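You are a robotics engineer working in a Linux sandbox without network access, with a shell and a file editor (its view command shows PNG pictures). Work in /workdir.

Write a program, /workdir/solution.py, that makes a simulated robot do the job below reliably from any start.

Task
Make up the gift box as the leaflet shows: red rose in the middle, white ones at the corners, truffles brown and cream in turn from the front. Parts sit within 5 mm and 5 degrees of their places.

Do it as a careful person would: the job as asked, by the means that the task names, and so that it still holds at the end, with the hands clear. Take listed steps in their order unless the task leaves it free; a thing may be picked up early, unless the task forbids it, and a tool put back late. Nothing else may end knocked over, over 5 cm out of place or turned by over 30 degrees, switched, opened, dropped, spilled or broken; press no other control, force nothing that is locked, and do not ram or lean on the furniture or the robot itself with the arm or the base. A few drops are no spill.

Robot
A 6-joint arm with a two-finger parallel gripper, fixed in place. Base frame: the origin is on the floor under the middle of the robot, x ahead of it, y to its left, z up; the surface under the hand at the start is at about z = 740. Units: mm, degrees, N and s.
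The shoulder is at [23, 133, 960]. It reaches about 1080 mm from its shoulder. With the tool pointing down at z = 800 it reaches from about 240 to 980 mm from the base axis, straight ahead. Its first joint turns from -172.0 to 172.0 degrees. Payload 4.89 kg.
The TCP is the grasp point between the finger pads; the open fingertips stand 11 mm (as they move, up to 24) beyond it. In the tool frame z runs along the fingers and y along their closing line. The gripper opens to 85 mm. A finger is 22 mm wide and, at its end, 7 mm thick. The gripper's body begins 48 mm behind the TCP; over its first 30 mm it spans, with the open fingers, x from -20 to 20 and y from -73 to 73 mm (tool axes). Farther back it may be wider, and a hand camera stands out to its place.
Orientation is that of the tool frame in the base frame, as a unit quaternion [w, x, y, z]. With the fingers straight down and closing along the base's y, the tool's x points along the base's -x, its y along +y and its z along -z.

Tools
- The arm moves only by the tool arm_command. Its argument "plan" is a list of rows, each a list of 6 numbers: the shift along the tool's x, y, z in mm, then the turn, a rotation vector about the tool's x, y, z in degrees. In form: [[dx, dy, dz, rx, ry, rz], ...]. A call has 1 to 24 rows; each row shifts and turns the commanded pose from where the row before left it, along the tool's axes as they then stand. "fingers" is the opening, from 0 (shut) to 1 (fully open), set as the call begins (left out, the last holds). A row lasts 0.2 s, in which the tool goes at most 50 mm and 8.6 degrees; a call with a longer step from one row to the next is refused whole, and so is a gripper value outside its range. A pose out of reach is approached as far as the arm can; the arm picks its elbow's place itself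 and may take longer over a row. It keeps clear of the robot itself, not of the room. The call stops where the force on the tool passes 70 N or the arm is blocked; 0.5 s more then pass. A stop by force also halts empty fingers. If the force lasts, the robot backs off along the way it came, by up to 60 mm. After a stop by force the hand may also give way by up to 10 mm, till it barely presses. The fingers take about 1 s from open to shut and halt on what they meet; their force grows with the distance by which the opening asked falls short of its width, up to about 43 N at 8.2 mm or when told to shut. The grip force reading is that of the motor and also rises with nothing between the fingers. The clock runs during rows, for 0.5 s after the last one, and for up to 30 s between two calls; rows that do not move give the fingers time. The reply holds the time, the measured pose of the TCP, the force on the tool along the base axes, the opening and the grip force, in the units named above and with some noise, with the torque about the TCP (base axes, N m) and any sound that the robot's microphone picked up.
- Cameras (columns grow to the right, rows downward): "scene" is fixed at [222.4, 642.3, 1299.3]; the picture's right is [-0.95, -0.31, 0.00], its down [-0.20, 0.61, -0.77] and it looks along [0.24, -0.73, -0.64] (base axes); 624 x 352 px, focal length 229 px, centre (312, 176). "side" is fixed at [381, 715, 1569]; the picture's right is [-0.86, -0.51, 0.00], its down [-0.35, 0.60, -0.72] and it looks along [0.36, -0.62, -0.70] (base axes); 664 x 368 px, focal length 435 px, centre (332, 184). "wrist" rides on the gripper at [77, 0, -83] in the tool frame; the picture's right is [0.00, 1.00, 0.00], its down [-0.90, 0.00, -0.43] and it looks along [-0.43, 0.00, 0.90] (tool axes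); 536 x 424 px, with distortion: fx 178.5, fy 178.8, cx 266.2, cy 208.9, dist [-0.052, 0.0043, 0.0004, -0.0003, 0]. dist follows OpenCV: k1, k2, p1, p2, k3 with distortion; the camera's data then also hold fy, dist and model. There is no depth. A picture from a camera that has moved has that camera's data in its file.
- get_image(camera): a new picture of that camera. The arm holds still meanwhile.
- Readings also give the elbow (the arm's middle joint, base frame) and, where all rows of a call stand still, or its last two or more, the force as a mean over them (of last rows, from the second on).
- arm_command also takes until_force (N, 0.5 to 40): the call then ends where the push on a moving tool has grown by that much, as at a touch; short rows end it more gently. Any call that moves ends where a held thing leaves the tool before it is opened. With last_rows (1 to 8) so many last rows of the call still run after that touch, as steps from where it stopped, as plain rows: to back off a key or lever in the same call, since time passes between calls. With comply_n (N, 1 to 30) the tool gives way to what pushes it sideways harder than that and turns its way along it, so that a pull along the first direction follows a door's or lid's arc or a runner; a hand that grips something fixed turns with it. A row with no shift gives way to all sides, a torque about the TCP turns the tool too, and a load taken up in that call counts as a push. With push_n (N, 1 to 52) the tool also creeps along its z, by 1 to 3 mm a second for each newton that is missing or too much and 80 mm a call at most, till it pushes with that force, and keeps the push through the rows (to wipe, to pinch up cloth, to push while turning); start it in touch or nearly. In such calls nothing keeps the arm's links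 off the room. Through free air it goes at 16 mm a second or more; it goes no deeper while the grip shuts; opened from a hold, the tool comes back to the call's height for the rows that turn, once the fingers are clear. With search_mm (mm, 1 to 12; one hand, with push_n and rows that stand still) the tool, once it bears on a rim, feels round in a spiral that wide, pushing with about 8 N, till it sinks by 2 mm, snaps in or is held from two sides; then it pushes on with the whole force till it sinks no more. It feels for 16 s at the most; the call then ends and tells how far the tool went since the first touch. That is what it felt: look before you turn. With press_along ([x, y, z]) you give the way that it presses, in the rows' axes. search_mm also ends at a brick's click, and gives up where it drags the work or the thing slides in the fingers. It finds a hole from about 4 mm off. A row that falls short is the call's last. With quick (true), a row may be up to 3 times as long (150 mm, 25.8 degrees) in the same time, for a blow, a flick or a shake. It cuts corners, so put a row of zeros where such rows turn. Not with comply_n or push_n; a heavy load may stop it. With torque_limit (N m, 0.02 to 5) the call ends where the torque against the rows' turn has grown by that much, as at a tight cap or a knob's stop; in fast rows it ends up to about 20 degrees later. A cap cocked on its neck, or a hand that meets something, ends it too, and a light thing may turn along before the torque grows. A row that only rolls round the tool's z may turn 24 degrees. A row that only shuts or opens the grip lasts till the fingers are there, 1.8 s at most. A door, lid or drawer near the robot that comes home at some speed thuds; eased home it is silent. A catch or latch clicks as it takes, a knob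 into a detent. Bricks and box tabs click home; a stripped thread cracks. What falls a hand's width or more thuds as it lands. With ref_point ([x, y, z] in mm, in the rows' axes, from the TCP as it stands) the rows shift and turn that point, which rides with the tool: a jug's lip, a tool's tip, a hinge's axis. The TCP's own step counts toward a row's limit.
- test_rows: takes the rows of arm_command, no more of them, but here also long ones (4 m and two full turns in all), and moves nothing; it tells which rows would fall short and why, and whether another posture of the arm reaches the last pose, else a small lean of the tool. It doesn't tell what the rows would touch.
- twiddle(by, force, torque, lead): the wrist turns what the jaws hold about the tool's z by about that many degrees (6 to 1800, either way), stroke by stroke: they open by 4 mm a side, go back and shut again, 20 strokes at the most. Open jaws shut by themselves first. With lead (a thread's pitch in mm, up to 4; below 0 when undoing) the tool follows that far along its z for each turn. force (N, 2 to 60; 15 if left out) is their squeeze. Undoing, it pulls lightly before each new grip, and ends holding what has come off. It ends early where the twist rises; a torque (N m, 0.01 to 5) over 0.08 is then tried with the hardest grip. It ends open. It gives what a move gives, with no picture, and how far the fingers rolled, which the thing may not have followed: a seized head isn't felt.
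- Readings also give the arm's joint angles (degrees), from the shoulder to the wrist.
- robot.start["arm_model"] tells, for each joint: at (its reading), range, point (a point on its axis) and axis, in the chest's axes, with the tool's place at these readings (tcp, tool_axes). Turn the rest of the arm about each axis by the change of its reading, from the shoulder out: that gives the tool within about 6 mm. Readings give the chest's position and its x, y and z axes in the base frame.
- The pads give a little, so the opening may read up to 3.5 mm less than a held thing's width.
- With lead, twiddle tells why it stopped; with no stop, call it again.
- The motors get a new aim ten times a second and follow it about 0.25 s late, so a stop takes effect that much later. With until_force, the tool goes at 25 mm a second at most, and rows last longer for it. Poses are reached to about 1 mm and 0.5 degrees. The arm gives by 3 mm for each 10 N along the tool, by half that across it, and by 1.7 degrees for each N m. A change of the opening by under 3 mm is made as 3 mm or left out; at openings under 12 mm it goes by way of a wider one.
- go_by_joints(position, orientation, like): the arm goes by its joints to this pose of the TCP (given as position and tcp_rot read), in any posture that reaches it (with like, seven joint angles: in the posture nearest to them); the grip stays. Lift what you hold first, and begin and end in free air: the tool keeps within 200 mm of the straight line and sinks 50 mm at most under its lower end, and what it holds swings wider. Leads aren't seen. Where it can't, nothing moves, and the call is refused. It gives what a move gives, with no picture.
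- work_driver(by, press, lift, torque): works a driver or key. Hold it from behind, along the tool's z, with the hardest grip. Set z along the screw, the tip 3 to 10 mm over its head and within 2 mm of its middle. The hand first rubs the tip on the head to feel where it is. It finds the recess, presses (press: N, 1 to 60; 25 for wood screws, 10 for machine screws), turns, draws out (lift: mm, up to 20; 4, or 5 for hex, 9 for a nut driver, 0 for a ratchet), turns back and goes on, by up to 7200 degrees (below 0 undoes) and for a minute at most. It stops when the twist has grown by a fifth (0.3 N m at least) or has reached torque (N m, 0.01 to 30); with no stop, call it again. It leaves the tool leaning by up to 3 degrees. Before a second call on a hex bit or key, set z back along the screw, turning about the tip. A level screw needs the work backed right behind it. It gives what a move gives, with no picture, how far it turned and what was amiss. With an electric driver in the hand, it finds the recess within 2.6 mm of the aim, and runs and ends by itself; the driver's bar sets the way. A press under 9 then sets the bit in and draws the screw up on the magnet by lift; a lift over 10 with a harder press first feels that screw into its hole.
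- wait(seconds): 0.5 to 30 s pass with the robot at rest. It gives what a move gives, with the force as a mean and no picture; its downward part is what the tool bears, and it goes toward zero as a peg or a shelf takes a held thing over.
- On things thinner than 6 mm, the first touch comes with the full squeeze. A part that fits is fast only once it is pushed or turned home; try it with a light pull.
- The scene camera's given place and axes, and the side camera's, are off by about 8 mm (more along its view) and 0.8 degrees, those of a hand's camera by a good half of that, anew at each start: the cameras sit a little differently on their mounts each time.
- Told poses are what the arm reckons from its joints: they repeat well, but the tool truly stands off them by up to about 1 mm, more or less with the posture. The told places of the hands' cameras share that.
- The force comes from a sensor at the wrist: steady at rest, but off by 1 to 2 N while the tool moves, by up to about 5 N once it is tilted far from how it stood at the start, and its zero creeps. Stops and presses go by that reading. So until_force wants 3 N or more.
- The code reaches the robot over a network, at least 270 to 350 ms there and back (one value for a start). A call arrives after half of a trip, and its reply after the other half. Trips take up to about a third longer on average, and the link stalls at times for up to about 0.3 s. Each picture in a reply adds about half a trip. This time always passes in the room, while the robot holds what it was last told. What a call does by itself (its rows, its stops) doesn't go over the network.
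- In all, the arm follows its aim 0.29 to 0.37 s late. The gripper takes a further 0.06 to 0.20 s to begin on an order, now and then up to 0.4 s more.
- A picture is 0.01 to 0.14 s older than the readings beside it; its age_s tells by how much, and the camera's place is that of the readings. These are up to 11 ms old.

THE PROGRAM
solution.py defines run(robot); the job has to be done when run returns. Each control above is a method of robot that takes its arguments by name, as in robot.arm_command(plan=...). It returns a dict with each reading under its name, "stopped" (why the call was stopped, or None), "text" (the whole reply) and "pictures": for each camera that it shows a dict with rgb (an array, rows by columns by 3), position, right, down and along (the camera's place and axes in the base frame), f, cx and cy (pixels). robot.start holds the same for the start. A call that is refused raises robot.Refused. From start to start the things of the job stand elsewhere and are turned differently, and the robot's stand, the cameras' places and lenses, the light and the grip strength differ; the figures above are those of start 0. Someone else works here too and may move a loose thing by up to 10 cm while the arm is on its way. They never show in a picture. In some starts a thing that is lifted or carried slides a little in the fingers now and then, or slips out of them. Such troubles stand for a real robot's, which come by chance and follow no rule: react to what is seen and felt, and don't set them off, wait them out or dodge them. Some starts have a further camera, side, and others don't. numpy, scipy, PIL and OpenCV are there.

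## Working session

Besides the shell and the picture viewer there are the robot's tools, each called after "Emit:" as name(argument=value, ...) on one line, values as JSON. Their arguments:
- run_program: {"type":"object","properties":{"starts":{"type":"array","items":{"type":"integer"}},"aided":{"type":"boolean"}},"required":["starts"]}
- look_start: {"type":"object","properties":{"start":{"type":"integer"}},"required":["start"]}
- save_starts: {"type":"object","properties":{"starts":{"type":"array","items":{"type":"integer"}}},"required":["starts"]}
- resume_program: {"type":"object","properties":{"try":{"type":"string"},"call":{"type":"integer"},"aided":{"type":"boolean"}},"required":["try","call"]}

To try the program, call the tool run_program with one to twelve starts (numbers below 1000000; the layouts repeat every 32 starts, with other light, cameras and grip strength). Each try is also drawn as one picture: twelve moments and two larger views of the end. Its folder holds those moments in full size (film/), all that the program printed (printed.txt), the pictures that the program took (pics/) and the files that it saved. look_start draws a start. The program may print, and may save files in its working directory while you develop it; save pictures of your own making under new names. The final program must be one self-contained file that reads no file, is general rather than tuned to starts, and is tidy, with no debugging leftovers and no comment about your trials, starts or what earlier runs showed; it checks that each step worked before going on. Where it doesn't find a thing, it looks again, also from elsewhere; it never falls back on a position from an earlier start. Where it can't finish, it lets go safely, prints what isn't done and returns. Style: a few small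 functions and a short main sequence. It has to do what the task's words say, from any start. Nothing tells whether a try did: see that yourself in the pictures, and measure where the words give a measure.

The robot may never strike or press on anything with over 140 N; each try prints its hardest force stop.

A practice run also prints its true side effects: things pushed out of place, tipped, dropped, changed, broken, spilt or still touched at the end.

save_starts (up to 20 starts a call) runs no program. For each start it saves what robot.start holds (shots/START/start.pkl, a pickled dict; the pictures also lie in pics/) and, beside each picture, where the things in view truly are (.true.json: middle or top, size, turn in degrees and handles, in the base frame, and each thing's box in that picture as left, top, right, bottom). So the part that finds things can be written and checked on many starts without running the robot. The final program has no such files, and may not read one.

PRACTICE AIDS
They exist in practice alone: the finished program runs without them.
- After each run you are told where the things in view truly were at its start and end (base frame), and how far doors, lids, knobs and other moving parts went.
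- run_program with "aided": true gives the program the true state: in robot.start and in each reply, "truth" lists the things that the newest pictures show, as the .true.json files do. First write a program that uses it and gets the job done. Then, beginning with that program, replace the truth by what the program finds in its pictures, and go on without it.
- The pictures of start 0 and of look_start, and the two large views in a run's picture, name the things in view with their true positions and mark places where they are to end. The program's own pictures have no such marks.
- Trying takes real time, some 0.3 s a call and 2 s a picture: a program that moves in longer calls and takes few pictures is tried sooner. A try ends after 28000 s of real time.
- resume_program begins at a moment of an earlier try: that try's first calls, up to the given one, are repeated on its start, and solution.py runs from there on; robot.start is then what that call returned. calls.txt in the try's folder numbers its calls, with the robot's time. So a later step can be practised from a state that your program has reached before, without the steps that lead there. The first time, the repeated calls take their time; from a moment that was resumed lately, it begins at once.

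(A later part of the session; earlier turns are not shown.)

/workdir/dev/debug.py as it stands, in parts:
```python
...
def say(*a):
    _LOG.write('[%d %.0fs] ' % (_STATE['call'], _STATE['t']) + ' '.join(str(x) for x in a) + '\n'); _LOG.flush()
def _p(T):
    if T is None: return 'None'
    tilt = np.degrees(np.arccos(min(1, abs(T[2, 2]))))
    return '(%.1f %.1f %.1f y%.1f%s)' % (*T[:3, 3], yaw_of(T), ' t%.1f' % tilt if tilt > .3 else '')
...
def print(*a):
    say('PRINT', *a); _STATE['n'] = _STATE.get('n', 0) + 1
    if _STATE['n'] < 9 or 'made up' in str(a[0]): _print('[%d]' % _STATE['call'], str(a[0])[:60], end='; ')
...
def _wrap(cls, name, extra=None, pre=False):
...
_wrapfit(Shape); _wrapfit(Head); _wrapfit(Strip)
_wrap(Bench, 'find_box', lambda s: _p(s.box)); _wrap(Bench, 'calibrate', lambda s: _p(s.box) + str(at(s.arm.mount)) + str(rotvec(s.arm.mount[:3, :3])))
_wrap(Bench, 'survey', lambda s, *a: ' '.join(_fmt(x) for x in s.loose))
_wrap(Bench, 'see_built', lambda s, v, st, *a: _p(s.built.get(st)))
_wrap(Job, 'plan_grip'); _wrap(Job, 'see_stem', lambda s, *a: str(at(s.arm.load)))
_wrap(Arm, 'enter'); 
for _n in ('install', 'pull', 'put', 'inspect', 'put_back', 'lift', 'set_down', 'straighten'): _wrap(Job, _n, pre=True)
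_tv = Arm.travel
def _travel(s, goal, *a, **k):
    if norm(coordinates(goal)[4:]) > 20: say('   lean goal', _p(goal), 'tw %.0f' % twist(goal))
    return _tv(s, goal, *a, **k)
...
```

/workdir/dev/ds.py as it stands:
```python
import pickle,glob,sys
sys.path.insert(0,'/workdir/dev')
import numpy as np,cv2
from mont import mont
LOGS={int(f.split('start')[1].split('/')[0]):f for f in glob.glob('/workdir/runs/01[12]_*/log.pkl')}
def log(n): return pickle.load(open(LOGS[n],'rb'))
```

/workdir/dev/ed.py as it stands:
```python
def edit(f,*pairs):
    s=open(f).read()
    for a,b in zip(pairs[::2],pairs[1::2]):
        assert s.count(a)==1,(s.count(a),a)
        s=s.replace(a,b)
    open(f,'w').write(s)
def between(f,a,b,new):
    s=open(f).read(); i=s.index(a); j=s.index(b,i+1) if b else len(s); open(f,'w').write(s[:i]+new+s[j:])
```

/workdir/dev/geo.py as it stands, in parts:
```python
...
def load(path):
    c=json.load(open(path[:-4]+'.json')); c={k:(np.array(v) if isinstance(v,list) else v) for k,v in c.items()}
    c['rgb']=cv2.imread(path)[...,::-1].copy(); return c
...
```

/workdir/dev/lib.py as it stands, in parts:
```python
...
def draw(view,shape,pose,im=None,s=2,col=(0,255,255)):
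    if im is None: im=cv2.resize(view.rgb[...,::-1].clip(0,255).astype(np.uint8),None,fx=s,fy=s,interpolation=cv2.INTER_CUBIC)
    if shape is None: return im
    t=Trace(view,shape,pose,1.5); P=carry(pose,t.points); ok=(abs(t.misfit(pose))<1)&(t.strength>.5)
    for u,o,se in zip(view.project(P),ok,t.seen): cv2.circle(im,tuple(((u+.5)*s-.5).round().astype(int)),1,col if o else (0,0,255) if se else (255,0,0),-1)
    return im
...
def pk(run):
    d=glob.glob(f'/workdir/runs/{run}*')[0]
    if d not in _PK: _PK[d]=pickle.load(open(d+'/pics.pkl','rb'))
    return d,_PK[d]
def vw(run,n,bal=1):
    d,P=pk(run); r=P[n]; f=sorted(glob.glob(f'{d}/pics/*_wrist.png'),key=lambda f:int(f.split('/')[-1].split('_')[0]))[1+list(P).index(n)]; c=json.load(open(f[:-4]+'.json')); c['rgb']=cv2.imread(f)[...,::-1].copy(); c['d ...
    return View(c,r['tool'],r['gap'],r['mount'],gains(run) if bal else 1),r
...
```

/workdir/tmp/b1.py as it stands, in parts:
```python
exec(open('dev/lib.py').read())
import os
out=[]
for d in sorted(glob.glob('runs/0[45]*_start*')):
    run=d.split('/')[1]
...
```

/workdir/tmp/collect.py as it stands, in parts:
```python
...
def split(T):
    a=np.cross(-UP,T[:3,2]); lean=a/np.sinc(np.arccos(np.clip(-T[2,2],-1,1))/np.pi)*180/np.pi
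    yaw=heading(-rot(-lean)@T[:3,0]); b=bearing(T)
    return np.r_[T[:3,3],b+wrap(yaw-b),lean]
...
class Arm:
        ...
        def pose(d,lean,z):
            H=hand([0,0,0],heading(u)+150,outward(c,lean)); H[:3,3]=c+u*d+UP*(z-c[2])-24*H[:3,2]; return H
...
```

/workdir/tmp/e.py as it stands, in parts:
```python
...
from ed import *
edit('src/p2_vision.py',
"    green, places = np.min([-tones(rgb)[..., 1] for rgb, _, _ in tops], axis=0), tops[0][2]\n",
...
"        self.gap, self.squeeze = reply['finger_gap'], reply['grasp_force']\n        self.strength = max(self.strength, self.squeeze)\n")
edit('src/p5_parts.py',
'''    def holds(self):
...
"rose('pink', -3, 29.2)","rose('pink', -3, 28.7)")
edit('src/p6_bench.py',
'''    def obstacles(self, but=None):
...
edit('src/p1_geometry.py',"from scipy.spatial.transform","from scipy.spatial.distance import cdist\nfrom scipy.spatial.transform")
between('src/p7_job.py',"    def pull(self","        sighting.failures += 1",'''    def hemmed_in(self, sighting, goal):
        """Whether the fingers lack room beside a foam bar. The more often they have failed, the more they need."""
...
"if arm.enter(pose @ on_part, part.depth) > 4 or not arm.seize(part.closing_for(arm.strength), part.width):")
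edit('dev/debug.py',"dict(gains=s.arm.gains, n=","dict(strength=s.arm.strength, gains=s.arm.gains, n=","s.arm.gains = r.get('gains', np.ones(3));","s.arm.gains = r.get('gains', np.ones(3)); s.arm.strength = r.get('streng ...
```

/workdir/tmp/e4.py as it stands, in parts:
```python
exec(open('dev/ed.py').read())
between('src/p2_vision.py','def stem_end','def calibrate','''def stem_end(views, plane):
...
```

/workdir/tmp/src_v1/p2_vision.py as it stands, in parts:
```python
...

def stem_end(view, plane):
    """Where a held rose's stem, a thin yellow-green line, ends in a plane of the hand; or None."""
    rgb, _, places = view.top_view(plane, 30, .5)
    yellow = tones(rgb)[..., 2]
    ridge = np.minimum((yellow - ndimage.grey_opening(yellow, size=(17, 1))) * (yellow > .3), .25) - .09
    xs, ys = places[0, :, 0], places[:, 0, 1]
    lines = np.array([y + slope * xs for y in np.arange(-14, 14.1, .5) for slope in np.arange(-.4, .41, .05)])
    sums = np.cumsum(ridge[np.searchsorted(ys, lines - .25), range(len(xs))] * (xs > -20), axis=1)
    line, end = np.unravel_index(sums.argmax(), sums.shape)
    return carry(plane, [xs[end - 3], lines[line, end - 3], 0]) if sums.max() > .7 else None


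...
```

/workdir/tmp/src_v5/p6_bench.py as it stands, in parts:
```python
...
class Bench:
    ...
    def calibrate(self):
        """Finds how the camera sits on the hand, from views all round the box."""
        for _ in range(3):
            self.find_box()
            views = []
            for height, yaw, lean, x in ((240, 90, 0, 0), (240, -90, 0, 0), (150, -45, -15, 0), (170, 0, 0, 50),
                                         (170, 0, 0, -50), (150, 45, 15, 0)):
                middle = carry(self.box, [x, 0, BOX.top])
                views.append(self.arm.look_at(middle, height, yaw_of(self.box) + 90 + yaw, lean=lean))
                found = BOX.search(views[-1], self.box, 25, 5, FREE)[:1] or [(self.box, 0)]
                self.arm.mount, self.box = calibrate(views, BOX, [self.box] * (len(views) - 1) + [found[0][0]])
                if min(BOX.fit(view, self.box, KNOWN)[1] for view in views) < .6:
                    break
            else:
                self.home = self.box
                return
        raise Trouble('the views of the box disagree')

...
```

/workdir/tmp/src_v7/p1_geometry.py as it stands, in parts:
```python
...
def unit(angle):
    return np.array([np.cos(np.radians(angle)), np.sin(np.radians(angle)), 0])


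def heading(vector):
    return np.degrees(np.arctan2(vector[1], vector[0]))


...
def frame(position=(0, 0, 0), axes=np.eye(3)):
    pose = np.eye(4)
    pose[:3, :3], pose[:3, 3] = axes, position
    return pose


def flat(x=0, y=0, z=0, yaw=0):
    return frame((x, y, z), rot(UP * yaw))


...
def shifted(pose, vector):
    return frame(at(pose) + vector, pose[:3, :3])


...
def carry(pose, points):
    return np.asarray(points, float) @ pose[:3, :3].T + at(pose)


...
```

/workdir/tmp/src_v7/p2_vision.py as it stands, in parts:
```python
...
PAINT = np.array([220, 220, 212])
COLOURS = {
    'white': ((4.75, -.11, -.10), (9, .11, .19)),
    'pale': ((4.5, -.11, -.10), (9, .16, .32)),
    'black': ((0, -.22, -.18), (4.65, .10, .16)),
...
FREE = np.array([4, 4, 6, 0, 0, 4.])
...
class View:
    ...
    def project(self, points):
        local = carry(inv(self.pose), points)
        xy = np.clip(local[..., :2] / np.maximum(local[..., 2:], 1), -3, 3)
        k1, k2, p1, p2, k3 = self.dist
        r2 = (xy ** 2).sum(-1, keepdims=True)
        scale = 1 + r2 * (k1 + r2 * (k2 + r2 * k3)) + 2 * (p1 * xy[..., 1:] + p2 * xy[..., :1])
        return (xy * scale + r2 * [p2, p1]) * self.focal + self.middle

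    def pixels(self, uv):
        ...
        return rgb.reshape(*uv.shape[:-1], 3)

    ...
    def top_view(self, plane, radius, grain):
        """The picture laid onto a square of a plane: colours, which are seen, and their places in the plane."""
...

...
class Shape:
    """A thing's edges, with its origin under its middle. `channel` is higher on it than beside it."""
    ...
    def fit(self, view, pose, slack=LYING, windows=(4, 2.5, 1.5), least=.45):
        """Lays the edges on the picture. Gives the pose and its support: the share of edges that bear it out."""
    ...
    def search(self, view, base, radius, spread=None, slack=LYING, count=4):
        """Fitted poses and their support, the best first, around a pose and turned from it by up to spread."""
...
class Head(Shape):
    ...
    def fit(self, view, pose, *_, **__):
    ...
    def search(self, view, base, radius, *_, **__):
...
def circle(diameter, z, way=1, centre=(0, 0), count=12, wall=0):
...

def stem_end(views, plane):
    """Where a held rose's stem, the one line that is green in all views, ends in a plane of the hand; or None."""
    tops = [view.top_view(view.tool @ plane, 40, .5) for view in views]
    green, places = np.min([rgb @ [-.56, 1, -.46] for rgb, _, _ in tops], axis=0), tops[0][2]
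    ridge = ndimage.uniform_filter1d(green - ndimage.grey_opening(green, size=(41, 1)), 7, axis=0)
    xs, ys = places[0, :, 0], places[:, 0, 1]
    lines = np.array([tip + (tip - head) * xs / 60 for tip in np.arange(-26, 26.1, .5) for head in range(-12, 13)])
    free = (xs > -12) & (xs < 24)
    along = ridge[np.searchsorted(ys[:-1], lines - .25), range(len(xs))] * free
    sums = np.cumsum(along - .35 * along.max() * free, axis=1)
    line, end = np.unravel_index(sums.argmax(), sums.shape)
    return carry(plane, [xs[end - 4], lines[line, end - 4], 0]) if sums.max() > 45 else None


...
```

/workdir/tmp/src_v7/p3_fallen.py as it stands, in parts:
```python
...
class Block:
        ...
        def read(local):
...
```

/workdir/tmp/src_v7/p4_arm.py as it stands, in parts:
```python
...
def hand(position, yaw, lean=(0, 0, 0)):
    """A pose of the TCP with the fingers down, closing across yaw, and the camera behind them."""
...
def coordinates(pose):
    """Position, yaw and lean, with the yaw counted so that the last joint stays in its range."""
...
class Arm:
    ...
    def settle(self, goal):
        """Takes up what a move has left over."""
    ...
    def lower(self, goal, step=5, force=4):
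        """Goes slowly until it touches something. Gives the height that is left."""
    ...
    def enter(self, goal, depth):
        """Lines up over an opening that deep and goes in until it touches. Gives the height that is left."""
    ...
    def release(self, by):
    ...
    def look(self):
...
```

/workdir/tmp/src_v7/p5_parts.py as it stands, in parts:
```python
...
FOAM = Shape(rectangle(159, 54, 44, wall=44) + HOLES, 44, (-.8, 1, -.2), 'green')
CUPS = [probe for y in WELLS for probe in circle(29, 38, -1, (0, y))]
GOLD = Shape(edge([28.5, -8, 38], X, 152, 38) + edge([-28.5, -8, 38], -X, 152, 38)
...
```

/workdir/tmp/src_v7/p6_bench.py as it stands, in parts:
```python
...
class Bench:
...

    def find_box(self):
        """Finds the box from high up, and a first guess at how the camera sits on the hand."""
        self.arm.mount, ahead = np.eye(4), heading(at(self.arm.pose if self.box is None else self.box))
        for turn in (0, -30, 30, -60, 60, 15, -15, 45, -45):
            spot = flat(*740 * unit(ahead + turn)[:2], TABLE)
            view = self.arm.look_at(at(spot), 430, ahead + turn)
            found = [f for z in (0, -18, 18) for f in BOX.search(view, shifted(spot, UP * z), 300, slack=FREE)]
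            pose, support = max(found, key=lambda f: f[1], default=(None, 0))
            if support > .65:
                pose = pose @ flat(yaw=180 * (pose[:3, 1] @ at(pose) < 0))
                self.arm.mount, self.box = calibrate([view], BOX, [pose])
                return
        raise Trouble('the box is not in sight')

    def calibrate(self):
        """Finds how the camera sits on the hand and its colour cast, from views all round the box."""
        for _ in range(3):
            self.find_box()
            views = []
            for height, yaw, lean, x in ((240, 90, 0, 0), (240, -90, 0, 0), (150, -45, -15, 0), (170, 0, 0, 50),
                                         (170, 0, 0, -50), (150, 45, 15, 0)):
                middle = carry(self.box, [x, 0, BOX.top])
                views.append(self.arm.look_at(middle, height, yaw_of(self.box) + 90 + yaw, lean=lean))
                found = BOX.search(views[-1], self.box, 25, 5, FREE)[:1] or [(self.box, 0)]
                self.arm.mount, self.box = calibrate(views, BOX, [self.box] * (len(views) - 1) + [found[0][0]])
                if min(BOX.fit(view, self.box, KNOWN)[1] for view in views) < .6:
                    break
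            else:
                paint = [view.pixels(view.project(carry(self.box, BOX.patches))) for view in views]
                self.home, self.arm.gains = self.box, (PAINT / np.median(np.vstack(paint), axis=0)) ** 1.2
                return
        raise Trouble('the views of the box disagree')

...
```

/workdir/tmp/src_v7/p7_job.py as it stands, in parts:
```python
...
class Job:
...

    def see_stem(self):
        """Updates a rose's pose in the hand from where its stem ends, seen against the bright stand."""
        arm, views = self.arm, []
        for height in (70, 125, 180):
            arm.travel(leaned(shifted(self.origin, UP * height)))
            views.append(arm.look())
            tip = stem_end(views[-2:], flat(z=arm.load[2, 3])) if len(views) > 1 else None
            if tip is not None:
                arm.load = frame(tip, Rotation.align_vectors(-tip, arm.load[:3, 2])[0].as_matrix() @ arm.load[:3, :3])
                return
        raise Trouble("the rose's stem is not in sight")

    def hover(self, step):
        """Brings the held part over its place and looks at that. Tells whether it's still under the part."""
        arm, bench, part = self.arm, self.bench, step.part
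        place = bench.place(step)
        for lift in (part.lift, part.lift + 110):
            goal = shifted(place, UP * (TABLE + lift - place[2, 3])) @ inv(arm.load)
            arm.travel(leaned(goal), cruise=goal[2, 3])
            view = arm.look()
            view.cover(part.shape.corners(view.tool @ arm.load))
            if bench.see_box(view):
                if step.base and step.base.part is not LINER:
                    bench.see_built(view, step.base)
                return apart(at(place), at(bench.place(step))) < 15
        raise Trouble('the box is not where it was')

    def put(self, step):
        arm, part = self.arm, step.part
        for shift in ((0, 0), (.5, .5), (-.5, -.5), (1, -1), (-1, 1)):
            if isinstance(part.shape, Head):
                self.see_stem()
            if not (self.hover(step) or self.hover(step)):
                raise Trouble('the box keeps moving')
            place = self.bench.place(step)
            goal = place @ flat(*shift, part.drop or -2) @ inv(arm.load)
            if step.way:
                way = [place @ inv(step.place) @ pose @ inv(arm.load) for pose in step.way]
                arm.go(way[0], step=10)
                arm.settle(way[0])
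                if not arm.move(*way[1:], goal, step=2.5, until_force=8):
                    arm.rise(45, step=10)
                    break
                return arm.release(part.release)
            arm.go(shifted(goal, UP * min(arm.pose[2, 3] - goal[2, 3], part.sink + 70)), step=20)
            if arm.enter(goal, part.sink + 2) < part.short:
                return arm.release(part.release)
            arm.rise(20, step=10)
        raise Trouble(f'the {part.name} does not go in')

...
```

View /workdir/tmp/v.png

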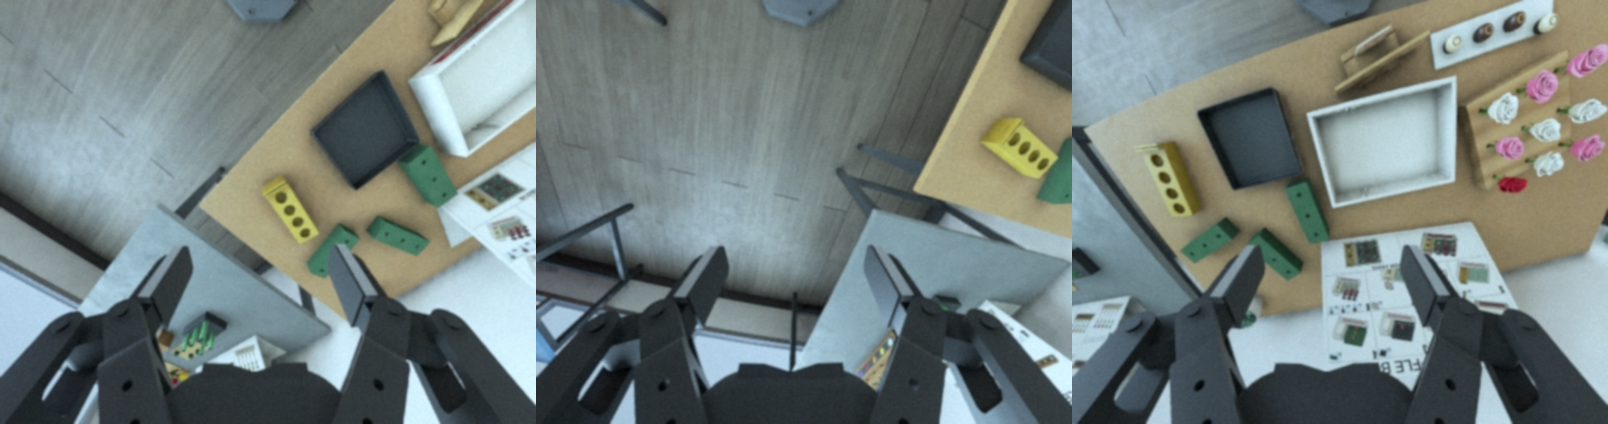

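```bash
cd /workdir && python3 - <<'E'
exec(open('dev/ed.py').read())
edit('src/p2_vision.py',
"""COLOURS = {
    'white':""","""COLOURS = {
    'light': ((4.5, -.30, -.25), (9, .25, .32)),        # white, before the balance is known
    'white':""")
between('src/p2_vision.py','def stem_end(','    ridge = ndimage.uniform_filter1d','''def stem_end(view, plane):
    """Where a held rose's stem, a line of a yellower green than the foam's, ends in a plane of the hand; or None."""
    rgb, _, places = view.top_view(view.tool @ plane, 40, .5)
    green = np.maximum(np.minimum(rgb @ [0, 1, -1.39], rgb @ [-1.4, 1.4, 0]), 0) * 110 / (rgb[..., 1] + 30)
''')
edit('src/p6_bench.py',
'''        """Finds the box from high up, and a first guess at how the camera sits on the hand."""
        self.arm.mount, ahead = np.eye(4), heading(at(self.arm.pose if self.box is None else self.box))
''','''        """Finds the box from high up, and a first guess at how the camera sits on the hand and its colour cast."""
        self.arm.mount, self.arm.gains, shape = np.eye(4), np.ones(3), replace(BOX, colour='light')
        ahead = heading(at(self.arm.pose if self.box is None else self.box))
''',
"for f in BOX.search(view, shifted(spot, UP * z), 300, slack=FREE)]","for f in shape.search(view, shifted(spot, UP * z), 300, slack=FREE)]",
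"""calibrate([view], BOX, [pose])
                return
""","""calibrate([view], BOX, [pose])
                return self.balance([view])
""",
'''    def calibrate(self):
''','''    def balance(self, views):
        paint = np.vstack([view.pixels(view.project(carry(self.box, BOX.patches))) for view in views])
        self.arm.gains = (PAINT * self.arm.gains / np.median(paint, axis=0)) ** 1.2

    def calibrate(self):
''',
"""                paint = [view.pixels(view.project(carry(self.box, BOX.patches))) for view in views]
                self.home, self.arm.gains = self.box, (PAINT / np.median(np.vstack(paint), axis=0)) ** 1.2
                return
""","""                self.home = self.box
                return self.balance(views)
""")
between('src/p7_job.py','    def see_stem(self):','    def hover(','')
edit('src/p7_job.py',
'''    def put(self, step):
''','''    def aim(self, pose):
        """Brings a held rose to a pose. It may swing in the fingers, so its stem is looked at until it stays there."""
        arm = self.arm
        for _ in range(5):
            tip = stem_end(arm.look(), flat(z=arm.load[2, 3]))
            if tip is not None:
                tip *= norm(at(arm.load)) / norm(tip)
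                arm.load = frame(tip, Rotation.align_vectors(-tip, arm.load[:3, 2])[0].as_matrix() @ arm.load[:3, :3])
                if norm(at(arm.pose @ arm.load) - at(pose)) < 1.5:
                    return
            arm.go(pose @ inv(arm.load), step=20)
            arm.settle(pose @ inv(arm.load))

    def plant(self, part, place):
        """Sets a held rose's stem in its hole, gently at first. Gives the height that is left."""
        arm = self.arm
        self.aim(shifted(place, UP * (part.sink + 17)))
        goal = place @ inv(arm.load)
        if arm.lower(shifted(goal, UP * (part.sink - 4)), step=1, force=3) < 1.5:
            arm.lower(goal, step=2.5)
        left = arm.pose[2, 3] - goal[2, 3]
        if left > part.sink - 8:    # the stem stands on the foam, which shows how far it has slid in the fingers
            arm.load = arm.load @ flat(z=part.sink + 2 - left)
        return left

    def put(self, step):
''',
'''            if isinstance(part.shape, Head):
                self.see_stem()
''','',
'''            arm.go(shifted(goal, UP * min(arm.pose[2, 3] - goal[2, 3], part.sink + 70)), step=20)
            if arm.enter(goal, part.sink + 2) < part.short:
                return arm.release(part.release)
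''','''            if isinstance(part.shape, Head):
                left = self.plant(part, goal @ arm.load)
            else:
                arm.go(shifted(goal, UP * min(arm.pose[2, 3] - goal[2, 3], part.sink + 70)), step=20)
                left = arm.enter(goal, part.sink + 2)
            if left < part.short:
                return arm.release(part.release)
''')
edit('dev/debug.py',"_wrap(Job, 'see_stem', lambda s, *a: str(at(s.arm.load)))","_wrap(Job, 'aim', lambda s, *a: str(at(s.arm.load))); _wrap(Job, 'plant')",
"_wrap(Arm, 'enter'); ","""_wrap(Arm, 'enter')
_se = stem_end
def stem_end(v, p):
    r = _se(v, p); say('    stem', r); return r
""")
E
cat > tmp/b2.py <<'E'
exec(open('dev/lib.py').read())
import os
from multiprocessing import Pool
L=replace(BOX,colour='light')
def one(d):
    run=d.split('/')[1]; out=[]
    if not os.path.exists(d+'/pics.pkl'): return out
    _,P=pk(run); ks=sorted(P)
    if not ks or ks[0]>5: return out
    for n in ks:
        if P[n]['box'] is not None: break
        v,r=vw(run,n,0)
        ray=v.pose[:3,:3]@rot(-0*Y)[:,2]
        # the spot looked at
        yaw=coordinates(v.tool)[3]; spot=flat(*740*unit(yaw)[:2],TABLE); res=[]
        for sh in (BOX,L):
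            f=[f for z in (0,-18,18) for f in sh.search(v,shifted(spot,UP*z),300,slack=FREE)]
            p,s=max(f,key=lambda f:f[1],default=(np.eye(4),0)); res.append((round(s,2),at(p)[:2].round()))
        b=P[ks[-1]]['box']
        out.append((run,n,res,None if b is None else at(b)[:2].round()))
    return out
with Pool(6) as p: R=sum(p.map(one,sorted(glob.glob('runs/0[45]*_start*'))),[])
print(len(R))
for run,n,res,b in R:
    if (res[0][0]>.65)!=(res[1][0]>.65) or .45<res[1][0]<.8 or norm(res[0][1]-res[1][1])>5 and res[1][0]>.45: print(run,n,res,b)
E
time python3 tmp/b2.py
```

```text
100
046_start192 2 [(np.float64(0.56), array([712.,  74.])), (np.float64(0.56), array([712.,  74.]))] [757.  40.]
046_start196 2 [(np.float64(0.47), array([837., 112.])), (np.float64(0.51), array([837., 112.]))] [831.  40.]
046_start205 2 [(np.float64(0.69), array([691., -24.])), (np.float64(0.68), array([691., -24.]))] [737. -63.]
049_start212 2 [(np.float64(0.57), array([813.,  73.])), (np.float64(0.57), array([813.,  73.]))] [823.   5.]
050_start265 2 [(np.float64(0.27), array([ 371., -577.])), (np.float64(0.54), array([ 621., -575.]))] [751. -90.]
050_start284 2 [(np.float64(0.28), array([839., 115.])), (np.float64(0.51), array([848., 202.]))] [838. -34.]
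053_start290 4 [(np.float64(0.5), array([ 546., -775.])), (np.float64(0.5), array([ 546., -775.]))] [770.  46.]
053_start292 2 [(np.float64(0.79), array([830.,  43.])), (np.float64(0.79), array([830.,  43.]))] [885.  37.]
054_start297 6 [(np.float64(0.59), array([744., -94.])), (np.float64(0.91), array([744., -94.]))] None
054_start297 11 [(np.float64(0.39), array([ 765., -109.])), (np.float64(0.99), array([749., -95.]))] None
054_start297 13 [(np.float64(0.43), array([742., -91.])), (np.float64(0.77), array([742., -91.]))] None
054_start297 17 [(np.float64(0.59), array([746., -95.])), (np.float64(0.95), array([746., -95.]))] None
054_start304 2 [(np.float64(0.25), array([ 357., -569.])), (np.float64(0.51), array([ 614., -576.]))] [710. -41.]
real	5m40.223s
user	10m26.520s
sys	0m7.254s
```

```bash
cd /workdir && python3 - <<'E'
exec(open('dev/ed.py').read())
edit('src/p6_bench.py',
"    def find_box(self):","    def find_box(self, least):",
"""            if support > .65:
                pose = pose @ flat(yaw=180""","""            if support > least:
                pose = pose @ flat(yaw=180""",
"""        for _ in range(3):
            self.find_box()""","""        for least in (.65, .8, .7):
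            self.find_box(least)""")
edit('dev/debug.py',"_wrap(Bench, 'find_box', lambda s: _p(s.box))","_wrap(Bench, 'find_box', lambda s, *a: _p(s.box))")
E
grep -n INSTALL runs/054_start301/log.txt | tail -6; ./build.sh "RES(054_start301,280)"
```

```text
188:[258 600s] INSTALL card
210:[280 645s] INSTALL red rose
230:[305 697s] INSTALL white rose
250:[333 747s] INSTALL white rose
275:[374 824s] INSTALL white rose
304:[413 897s] INSTALL white rose
1467 solution.py
```

Emit:
resume_program(try="054_start301", call=280)

```text
start 301: the program ran to its end; ended at 1182 s after 317 calls; force stops 0; side effects: none; picture: runs/057_start301/film.png
truly, at the start (base frame, mm): wooden gift box middle [736.0, -64.0, 770.0], turned -87.0 degrees; plywood divider middle [593.0, -73.0, 771.0], turned 6.0 degrees; plastic liner middle [589.0, -315.0, 758.0], turned -96.0 degrees; foam bar middle [789.0, -251.0, 762.0], turned -2.0 degrees; foam bar middle [794.0, -377.0, 762.0], turned -9.0 degrees; foam bar middle [900.0, -519.0, 762.0], turned -28.0 degrees; short rose middle [712.0, 328.0, 795.0], turned -82.0 degrees; short rose middle [787.0, 341.0, 795.0], turned -42.0 degrees; short rose middle [657.0, 170.0, 795.0], turned -2.0 degrees; short rose middle [731.0, 180.0, 795.0], turned 38.0 degrees; short rose middle [809.0, 188.0, 795.0], turned 78.0 degrees; short rose middle [634.0, 318.0, 795.0], turned 118.0 degrees; short rose middle [795.0, 264.0, 795.0], turned 158.0 degrees; short rose middle [646.0, 242.0, 795.0], turned -162.0 degrees; short rose middle [722.0, 253.0, 795.0], turned -122.0 degrees; truffle insert middle [670.0, -558.0, 765.0], turned 20.0 degrees
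truly, at the end (base frame, mm): wooden gift box middle [736.0, -64.0, 770.0], turned -87.0 degrees; plywood divider middle [739.0, -120.0, 773.0], turned 93.0 degrees; plastic liner middle [735.0, -25.0, 766.0], turned -87.0 degrees; foam bar middle [680.0, -29.0, 774.0], turned 92.0 degrees; foam bar middle [791.0, -22.0, 774.0], turned 93.0 degrees; foam bar middle [736.0, -26.0, 774.0], turned -87.0 degrees; short rose middle [679.0, 27.0, 801.0], turned -28.0 degrees; short rose middle [678.0, -28.0, 801.0], turned -38.0 degrees; short rose middle [789.0, 35.0, 801.0], turned -22.0 degrees; short rose middle [737.0, -82.0, 801.0], turned -39.0 degrees; short rose middle [738.0, -26.0, 801.0], turned 141.0 degrees; short rose middle [733.0, 29.0, 801.0], turned 145.0 degrees; short rose middle [682.0, -86.0, 801.0], turned 150.0 degrees; short rose middle [791.0, -23.0, 801.0], turned 143.0 degrees; short rose middle [793.0, -79.0, 801.0], turned 151.0 degrees; truffle insert middle [742.0, -159.0, 773.0], turned -87.0 degrees
[317] The gift box is made up.;
```

```bash
cd /workdir && grep "INSTALL\|stem\|aim\|plant\|STOP" runs/057_start301/log.txt | cut -c1-150 | sed 's/stopped in row//; s/the force on the tool changed by as much//'; cat > tmp/s10.py <<'E'
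exec(open('dev/lib.py').read())
def low(run):
    d,P=pk(run)
    for n in sorted(P):
        r=P[n]
        if r['held'] is not None and abs(r['held'][2,3]-87)<6 and abs((r['tool']@r['held'])[2,3]-811)<6: yield n
if __name__=='__main__':
  ims=[]
  for n in low(sys.argv[1]):
    v,r=vw(sys.argv[1],n); tip=stem_end(v,flat(z=r['held'][2,3]))
    over=r['tool']@r['held']; hole=np.r_[at(over)[:2],796]
    u=v.project(hole); im=draw(v,None,None,s=4)
    for p,c in((hole,(255,255,0)),(carry(v.tool,tip),(0,0,255))): cv2.drawMarker(im,tuple(((v.project(p)+.5)*4-.5).round().astype(int)),c,0,5)
    x,y=(u*4).astype(int); ims.append(im[y-70:y+130,x-70:x+70])
  ims+=[ims[0]*0]*(-len(ims)%10)
  cv2.imwrite('tmp/v.png',np.vstack([np.hstack(ims[i:i+10]) for i in range(0,len(ims),10)]))
E
python3 tmp/s10.py 057_start301
```

```text
[0 0s] INSTALL red rose
[16 678s]     stem [ 0.  -4.  87.3]
[21 684s]     stem [ 7.  -4.9 87.2]
[26 689s]     stem [ 0.5 -4.  86.9]
[30 694s]     stem [ 6.5 -4.5 87.2]
[34 698s]     stem [ 0. -4. 87.]
[38 703s]   aim (737.1 -28.2 811.0 y-41.7) -> None [ 0.  -4.  87.2]
[39 708s]    STOP  21:    [736.1, -27.5, 880.4] [-0.1, 0.9, -0.3] [-0.09, -0.06, 0.0] 34.5
[39 708s]   plant red rose (737.1 -28.2 749.0 y-41.7) -> 44.25 
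[43 711s]     stem [ 1.5 -4.1 84.5]
[46 715s]     stem [ 9.5 -5.7 84.5]
[49 718s]     stem [ 1.  -4.  83.9]
[53 722s]     stem [ 9.  -4.9 84.5]
[56 725s]     stem [ 0.5 -4.6 84. ]
[60 730s]   aim (737.5 -28.0 811.0 y-41.8) -> None [ 0.5 -4.6 84.4]
[62 740s]    STOP  17:    [736.6, -27.2, 839.5] [0.8, 1.1, 0.2] [-0.11, 0.0, 0.01] 33.9
[62 740s]   plant red rose (737.5 -28.0 749.0 y-41.8) -> 6.10 
[66 745s] INSTALL white rose
[78 767s]     stem [-0.5 -5.  87.3]
[82 772s]     stem [ 7.5 -4.1 87.2]
[84 774s]     stem [-0.5 -4.9 86.9]
[89 779s]     stem [ 7.5 -5.9 87.2]
[94 784s]     stem [-1.  -4.9 86.8]
[98 790s]   aim (788.5 30.8 811.0 y-42.2) -> None [-1.  -4.9 87.2]
[100 800s]    STOP  17:    [787.7, 33.2, 839.2] [0.5, 0.7, 0.8] [-0.07, 0.03, 0.01] 34.8
[100 800s]   plant white rose (788.5 30.8 749.0 y-42.2) -> 3.05 
[104 805s] INSTALL white rose
[119 832s]     stem [-6.  12.3 87.3]
[121 835s]     stem [ 0.  14.  86.3]
[126 840s]     stem [-3.  13.1 86.2]
[129 843s]     stem [ 3.  15.2 86.3]
[132 846s]     stem [-3.5 12.9 85.9]
[136 851s]   aim (794.1 -80.5 811.0 y-42.1) -> None [-3.5 13.  86.3]
[138 861s]   plant white rose (794.1 -80.5 749.0 y-42.1) -> 1.44 
[142 866s] INSTALL white rose
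[154 890s]     stem [-2.  -3.4 87.3]
[159 896s]     stem [ 8.  -2.9 87.2]
[163 900s]     stem [-1.  -3.  86.9]
[168 906s]     stem [-1.  -3.4 87.3]
[168 906s]   aim (679.7 23.4 811.0 y-41.7) -> None [-1.  -3.4 87.2]
[170 916s]    STOP  17:    [680.0, 26.1, 839.0] [0.4, 1.1, 0.4] [-0.14, -0.04, -0.01] 34.5
[170 916s]   plant white rose (679.7 23.4 749.0 y-41.7) -> 2.85 
[174 922s] INSTALL white rose
[186 945s]     stem [-6.5 11.3 87.3]
[191 952s]     stem [ 1.  12.1 86.4]
[194 955s]     stem [-5.5 11.2 86.5]
[199 961s]     stem [ 2.  12.2 86.4]
[204 966s]     stem [-6.  11.4 86.4]
[208 971s]   aim (682.8 -87.6 811.0 y-41.7) -> None [-6.  11.4 86.4]
[210 982s]    STOP  17:    [681.4, -86.1, 837.6] [0.0, 0.4, 0.1] [-0.05, -0.02, 0.01] 34.5
[210 982s]   plant white rose (682.8 -87.6 749.0 y-41.7) -> 1.44 
[214 988s] INSTALL pink rose
[229 1014s]     stem [-1.   0.  87.3]
[231 1017s]     stem [-0.5  0.5 87.3]
[231 1017s]   aim (791.2 -24.7 811.0 y-42.1) -> None [-0.5  0.5 87.3]
[233 1027s]    STOP  17:    [790.2, -22.6, 839.3] [0.0, 0.9, 0.8] [-0.1, -0.06, 0.01] 32.7
[233 1027s]   plant pink rose (791.2 -24.7 749.0 y-42.1) -> 3.14 
[237 1033s] INSTALL pink rose
[249 1057s]     stem [-4.5  2.  87.3]
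[254 1064s]     stem [ 2.   1.4 87.2]
[257 1067s]     stem [-2.5  2.  87.3]
[261 1071s]     stem [ 4.   2.6 87.3]
[263 1073s]     stem [-2.   2.9 87.2]
[264 1075s]   aim (733.6 27.8 811.0 y-41.8) -> None [-2.   2.9 87.2]
[266 1084s]    STOP  17:    [732.1, 28.6, 839.6] [-0.1, 0.6, 0.1] [-0.01, -0.06, 0.0] 32.7
[266 1084s]   plant pink rose (733.6 27.8 749.0 y-41.8) -> 3.44 
[270 1090s] INSTALL pink rose
[282 1112s]     stem [ 0.  -3.5 87.3]
[287 1118s]     stem [-1.  -2.4 87.2]
[287 1118s]   aim (739.8 -84.1 811.0 y-41.9) -> None [-1.  -2.4 87.3]
[289 1129s]    STOP  17:    [738.4, -82.6, 838.0] [0.6, 0.8, 0.0] [-0.11, -0.04, 0.01] 32.7
[289 1129s]   plant pink rose (739.8 -84.1 749.0 y-41.9) -> 1.83 
[293 1134s] INSTALL pink rose
[308 1162s]     stem [ 0.  -3.  87.3]
[310 1164s]     stem [ 0.5 -3.6 87.3]
[310 1164s]   aim (680.4 -31.6 811.0 y-41.5) -> None [ 0.5 -3.6 87.2]
[312 1174s]    STOP  17:    [680.8, -29.5, 838.6] [0.1, 0.3, -0.3] [-0.05, -0.05, -0.01] 32.7
[312 1174s]   plant pink rose (680.4 -31.6 749.0 y-41.5) -> 2.44 
```

View /workdir/tmp/v.png

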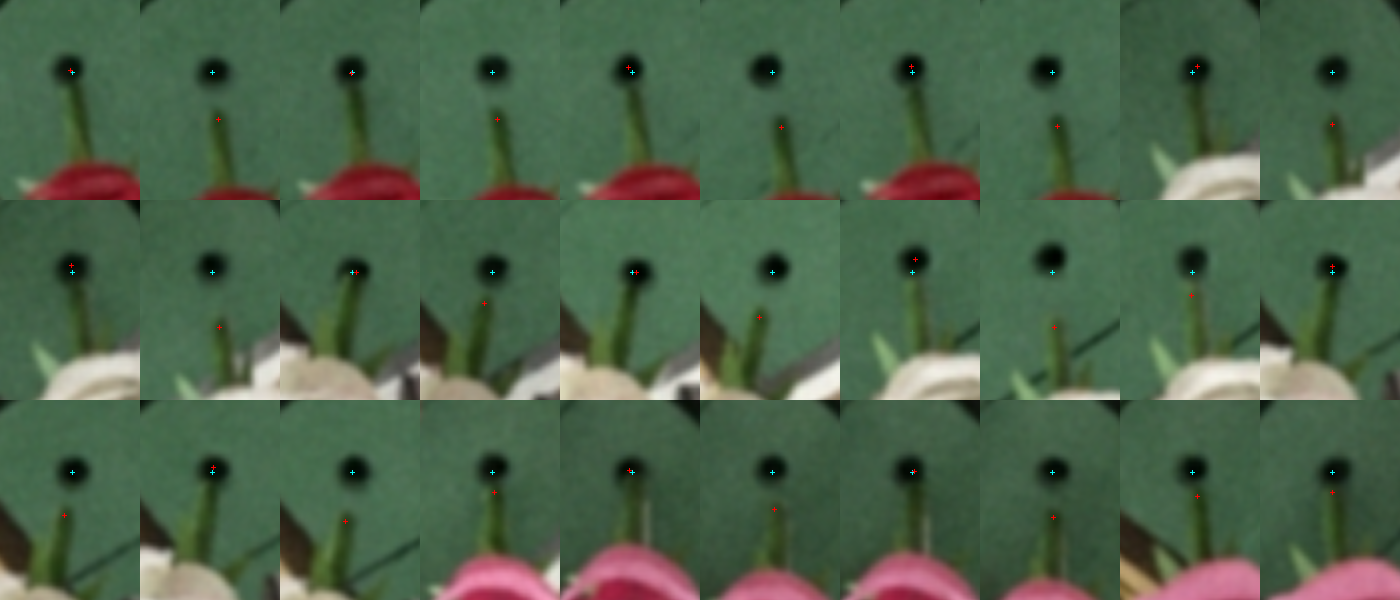

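```bash
cd /workdir && python3 - <<'E'
exec(open('dev/ed.py').read())
edit('src/p2_vision.py',", 0) * 110 / (rgb[..., 1] + 30)",", 0)")
edit('src/p5_parts.py',"CUPS = [","HOLE = Shape(circle(9, 45, -1, count=16), 45, FOAM.channel, 'green', spots=circle(17, 45))    # from a rose's place\nCUPS = [")
E
cat > tmp/s10.py <<'E'
exec(open('dev/lib.py').read())
def low(run,z=None):
    d,P=pk(run)
    for n in sorted(P):
        r=P[n]
        if r['held'] is not None and abs(r['held'][2,3]-87)<6 and (r['tool']@r['held'])[2,3]<(z or 850): yield n
if __name__=='__main__':
  ims=[]
  for run in sys.argv[1:]:
   for n in low(run):
    v,r=vw(run,n); tip=stem_end(v,flat(z=r['held'][2,3]))
    over=r['tool']@r['held']; hole=np.r_[at(over)[:2],796]
    h,s=HOLE.fit(v,flat(*hole[:2],751)); print(n,tip.round(1),(at(h)-hole)[:2].round(1),round(s,2))
    u=v.project(hole); im=draw(v,None,None,s=4)
    for p,c in ((carry(h,UP*45),(255,255,0)),(carry(v.tool,tip),(0,0,255))): cv2.drawMarker(im,tuple(((v.project(p)+.5)*4-.5).round().astype(int)),c,0,5)
    x,y=(u*4).astype(int); ims.append(im[y-50:y+130,x-60:x+60])
  ims+=[ims[0]*0]*(-len(ims)%10)
  cv2.imwrite('tmp/v.png',np.vstack([np.hstack(ims[i:i+10]) for i in range(0,len(ims),10)]))
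E
python3 tmp/s10.py 057_start301
```

```text
21 [ 1.5 -4.1 87.2] [-1.  -0.4] 0.88
26 [ 0.5 -4.  86.9] [ 0.4 -0.1] 0.93
30 [ 0.  -4.  87.2] [-0.1 -0.6] 0.92
34 [ 0.5 -4.  87. ] [-0.7  0.5] 0.88
46 [ 1.  -4.6 84.5] [-2.8 -0.5] 0.8
49 [ 1.  -4.  83.9] [-1.5 -1.1] 0.99
53 [ 0.5 -4.  84.5] [-1.1  0.2] 0.87
56 [ 0.5 -4.5 84. ] [-0.9 -1. ] 0.75
82 [ 0.5 -5.  87.2] [0.3 1.4] 0.94
84 [-0.5 -5.  86.9] [-0.1  0.1] 0.99
89 [ 1.  -4.5 87.2] [-1.2  1.3] 0.87
94 [-1.  -4.9 86.8] [-0.8  0.3] 0.88
121 [-2.  12.8 86.3] [-0.4  0.2] 0.74
126 [-2.5 12.8 86.2] [-0. -0.] 0.88
129 [-3.  13.4 86.3] [1.1 0.8] 0.98
132 [-3.  12.6 85.9] [-0.8  0.6] 0.94
159 [ 0.  -3.5 87.2] [-2.6  2.5] 0.98
163 [-0.5 -3.4 86.9] [-3.8  1.7] 0.94
168 [-0.5 -3.9 87.3] [-2.4  1.7] 0.83
191 [-4.5 11.4 86.4] [-1.4  0.1] 0.87
194 [-5.  11.2 86.5] [0.2 0.2] 0.94
199 [-3.  10.9 86.4] [-1.   1.3] 0.93
204 [-6.  11.2 86.4] [0.2 0.8] 1.0
231 [-1.   0.5 87.3] [0.3 0.8] 0.93
254 [-0.5  2.5 87.2] [ 0.2 -0.9] 0.6
257 [-2.5  2.  87.3] [ 0.2 -0.3] 0.84
261 [-0.5  3.  87.3] [-0.8 -0.4] 0.86
263 [-2.   2.8 87.2] [ 0.1 -0. ] 0.85
287 [-1.  -2.5 87.2] [-0.5  0.1] 0.89
310 [-0.5 -3.5 87.3] [ 0.7 -0.4] 0.68
```

View /workdir/tmp/v.png

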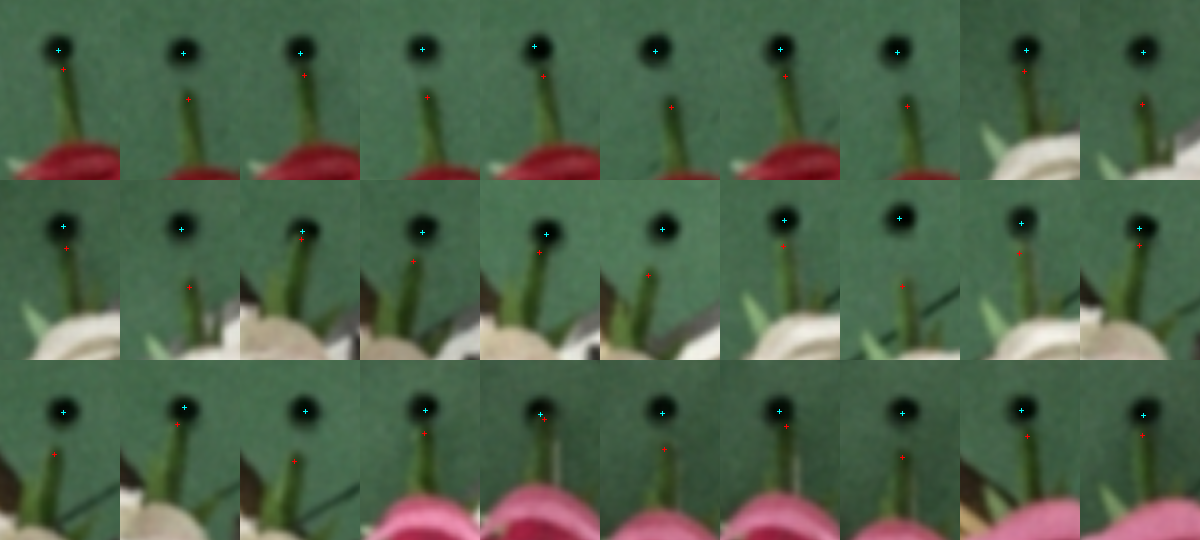

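```bash
cd /workdir && python3 - <<'E'
exec(open('dev/ed.py').read())
between('src/p7_job.py','    def aim(self, pose):','    def put(self','''    def aim(self, place):
        """Stands a held rose over its hole, and looks till its stem stays there, as it may swing. Gives its place."""
        arm = self.arm
        for _ in range(5):
            view = arm.look()
            tip, (hole, support) = stem_end(view, flat(z=arm.load[2, 3])), HOLE.fit(view, place)
            place = hole if support > .55 else place
            if tip is not None:
                tip *= norm(at(arm.load)) / norm(tip)
                arm.load = frame(tip, Rotation.align_vectors(-tip, arm.load[:3, 2])[0].as_matrix() @ arm.load[:3, :3])
            goal = shifted(place, UP * (HOLE.top + 28)) @ inv(arm.load)
            if tip is not None and norm(at(arm.pose @ arm.load) - at(goal @ arm.load)) < 3:
                break
            arm.go(goal, step=20)
        return place

    def plant(self, place, shift):
        """Sets a held rose's stem in its hole, gently at first. Gives the height that is left."""
        arm, depth = self.arm, HOLE.top + 2
        goal = self.aim(place) @ flat(*shift, -2) @ inv(arm.load)
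        arm.go(shifted(goal, UP * (depth + 11)), step=10)
        arm.settle(shifted(goal, UP * (depth + 11)))
        if arm.lower(shifted(goal, UP * (depth - 6)), step=1, force=3) < 1.5:
            arm.lower(goal, step=2.5)
        left = arm.pose[2, 3] - goal[2, 3]
        if left > depth - 10:       # the stem stands on the foam, which shows how far it has slid in the fingers
            arm.load = arm.load @ flat(z=depth - left)
        return left

''')
edit('src/p7_job.py',"left = self.plant(part, goal @ arm.load)","left = self.plant(place, shift)")
E
./build.sh; sed -n '/def put(self/,/def straighten/p' src/p7_job.py
```

```text
1471 solution.py
    def put(self, step):
        arm, part = self.arm, step.part
        for shift in ((0, 0), (.5, .5), (-.5, -.5), (1, -1), (-1, 1)):
            if not (self.hover(step) or self.hover(step)):
                raise Trouble('the box keeps moving')
            place = self.bench.place(step)
            goal = place @ flat(*shift, part.drop or -2) @ inv(arm.load)
            if step.way:
                way = [place @ inv(step.place) @ pose @ inv(arm.load) for pose in step.way]
                arm.go(way[0], step=10)
                arm.settle(way[0])
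                if not arm.move(*way[1:], goal, step=2.5, until_force=8):
                    arm.rise(45, step=10)
                    break
                return arm.release(part.release)
            if isinstance(part.shape, Head):
                left = self.plant(place, shift)
            else:
                arm.go(shifted(goal, UP * min(arm.pose[2, 3] - goal[2, 3], part.sink + 70)), step=20)
                left = arm.enter(goal, part.sink + 2)
            if left < part.short:
                return arm.release(part.release)
            arm.rise(20, step=10)
        raise Trouble(f'the {part.name} does not go in')

    def straighten(self, step):
```

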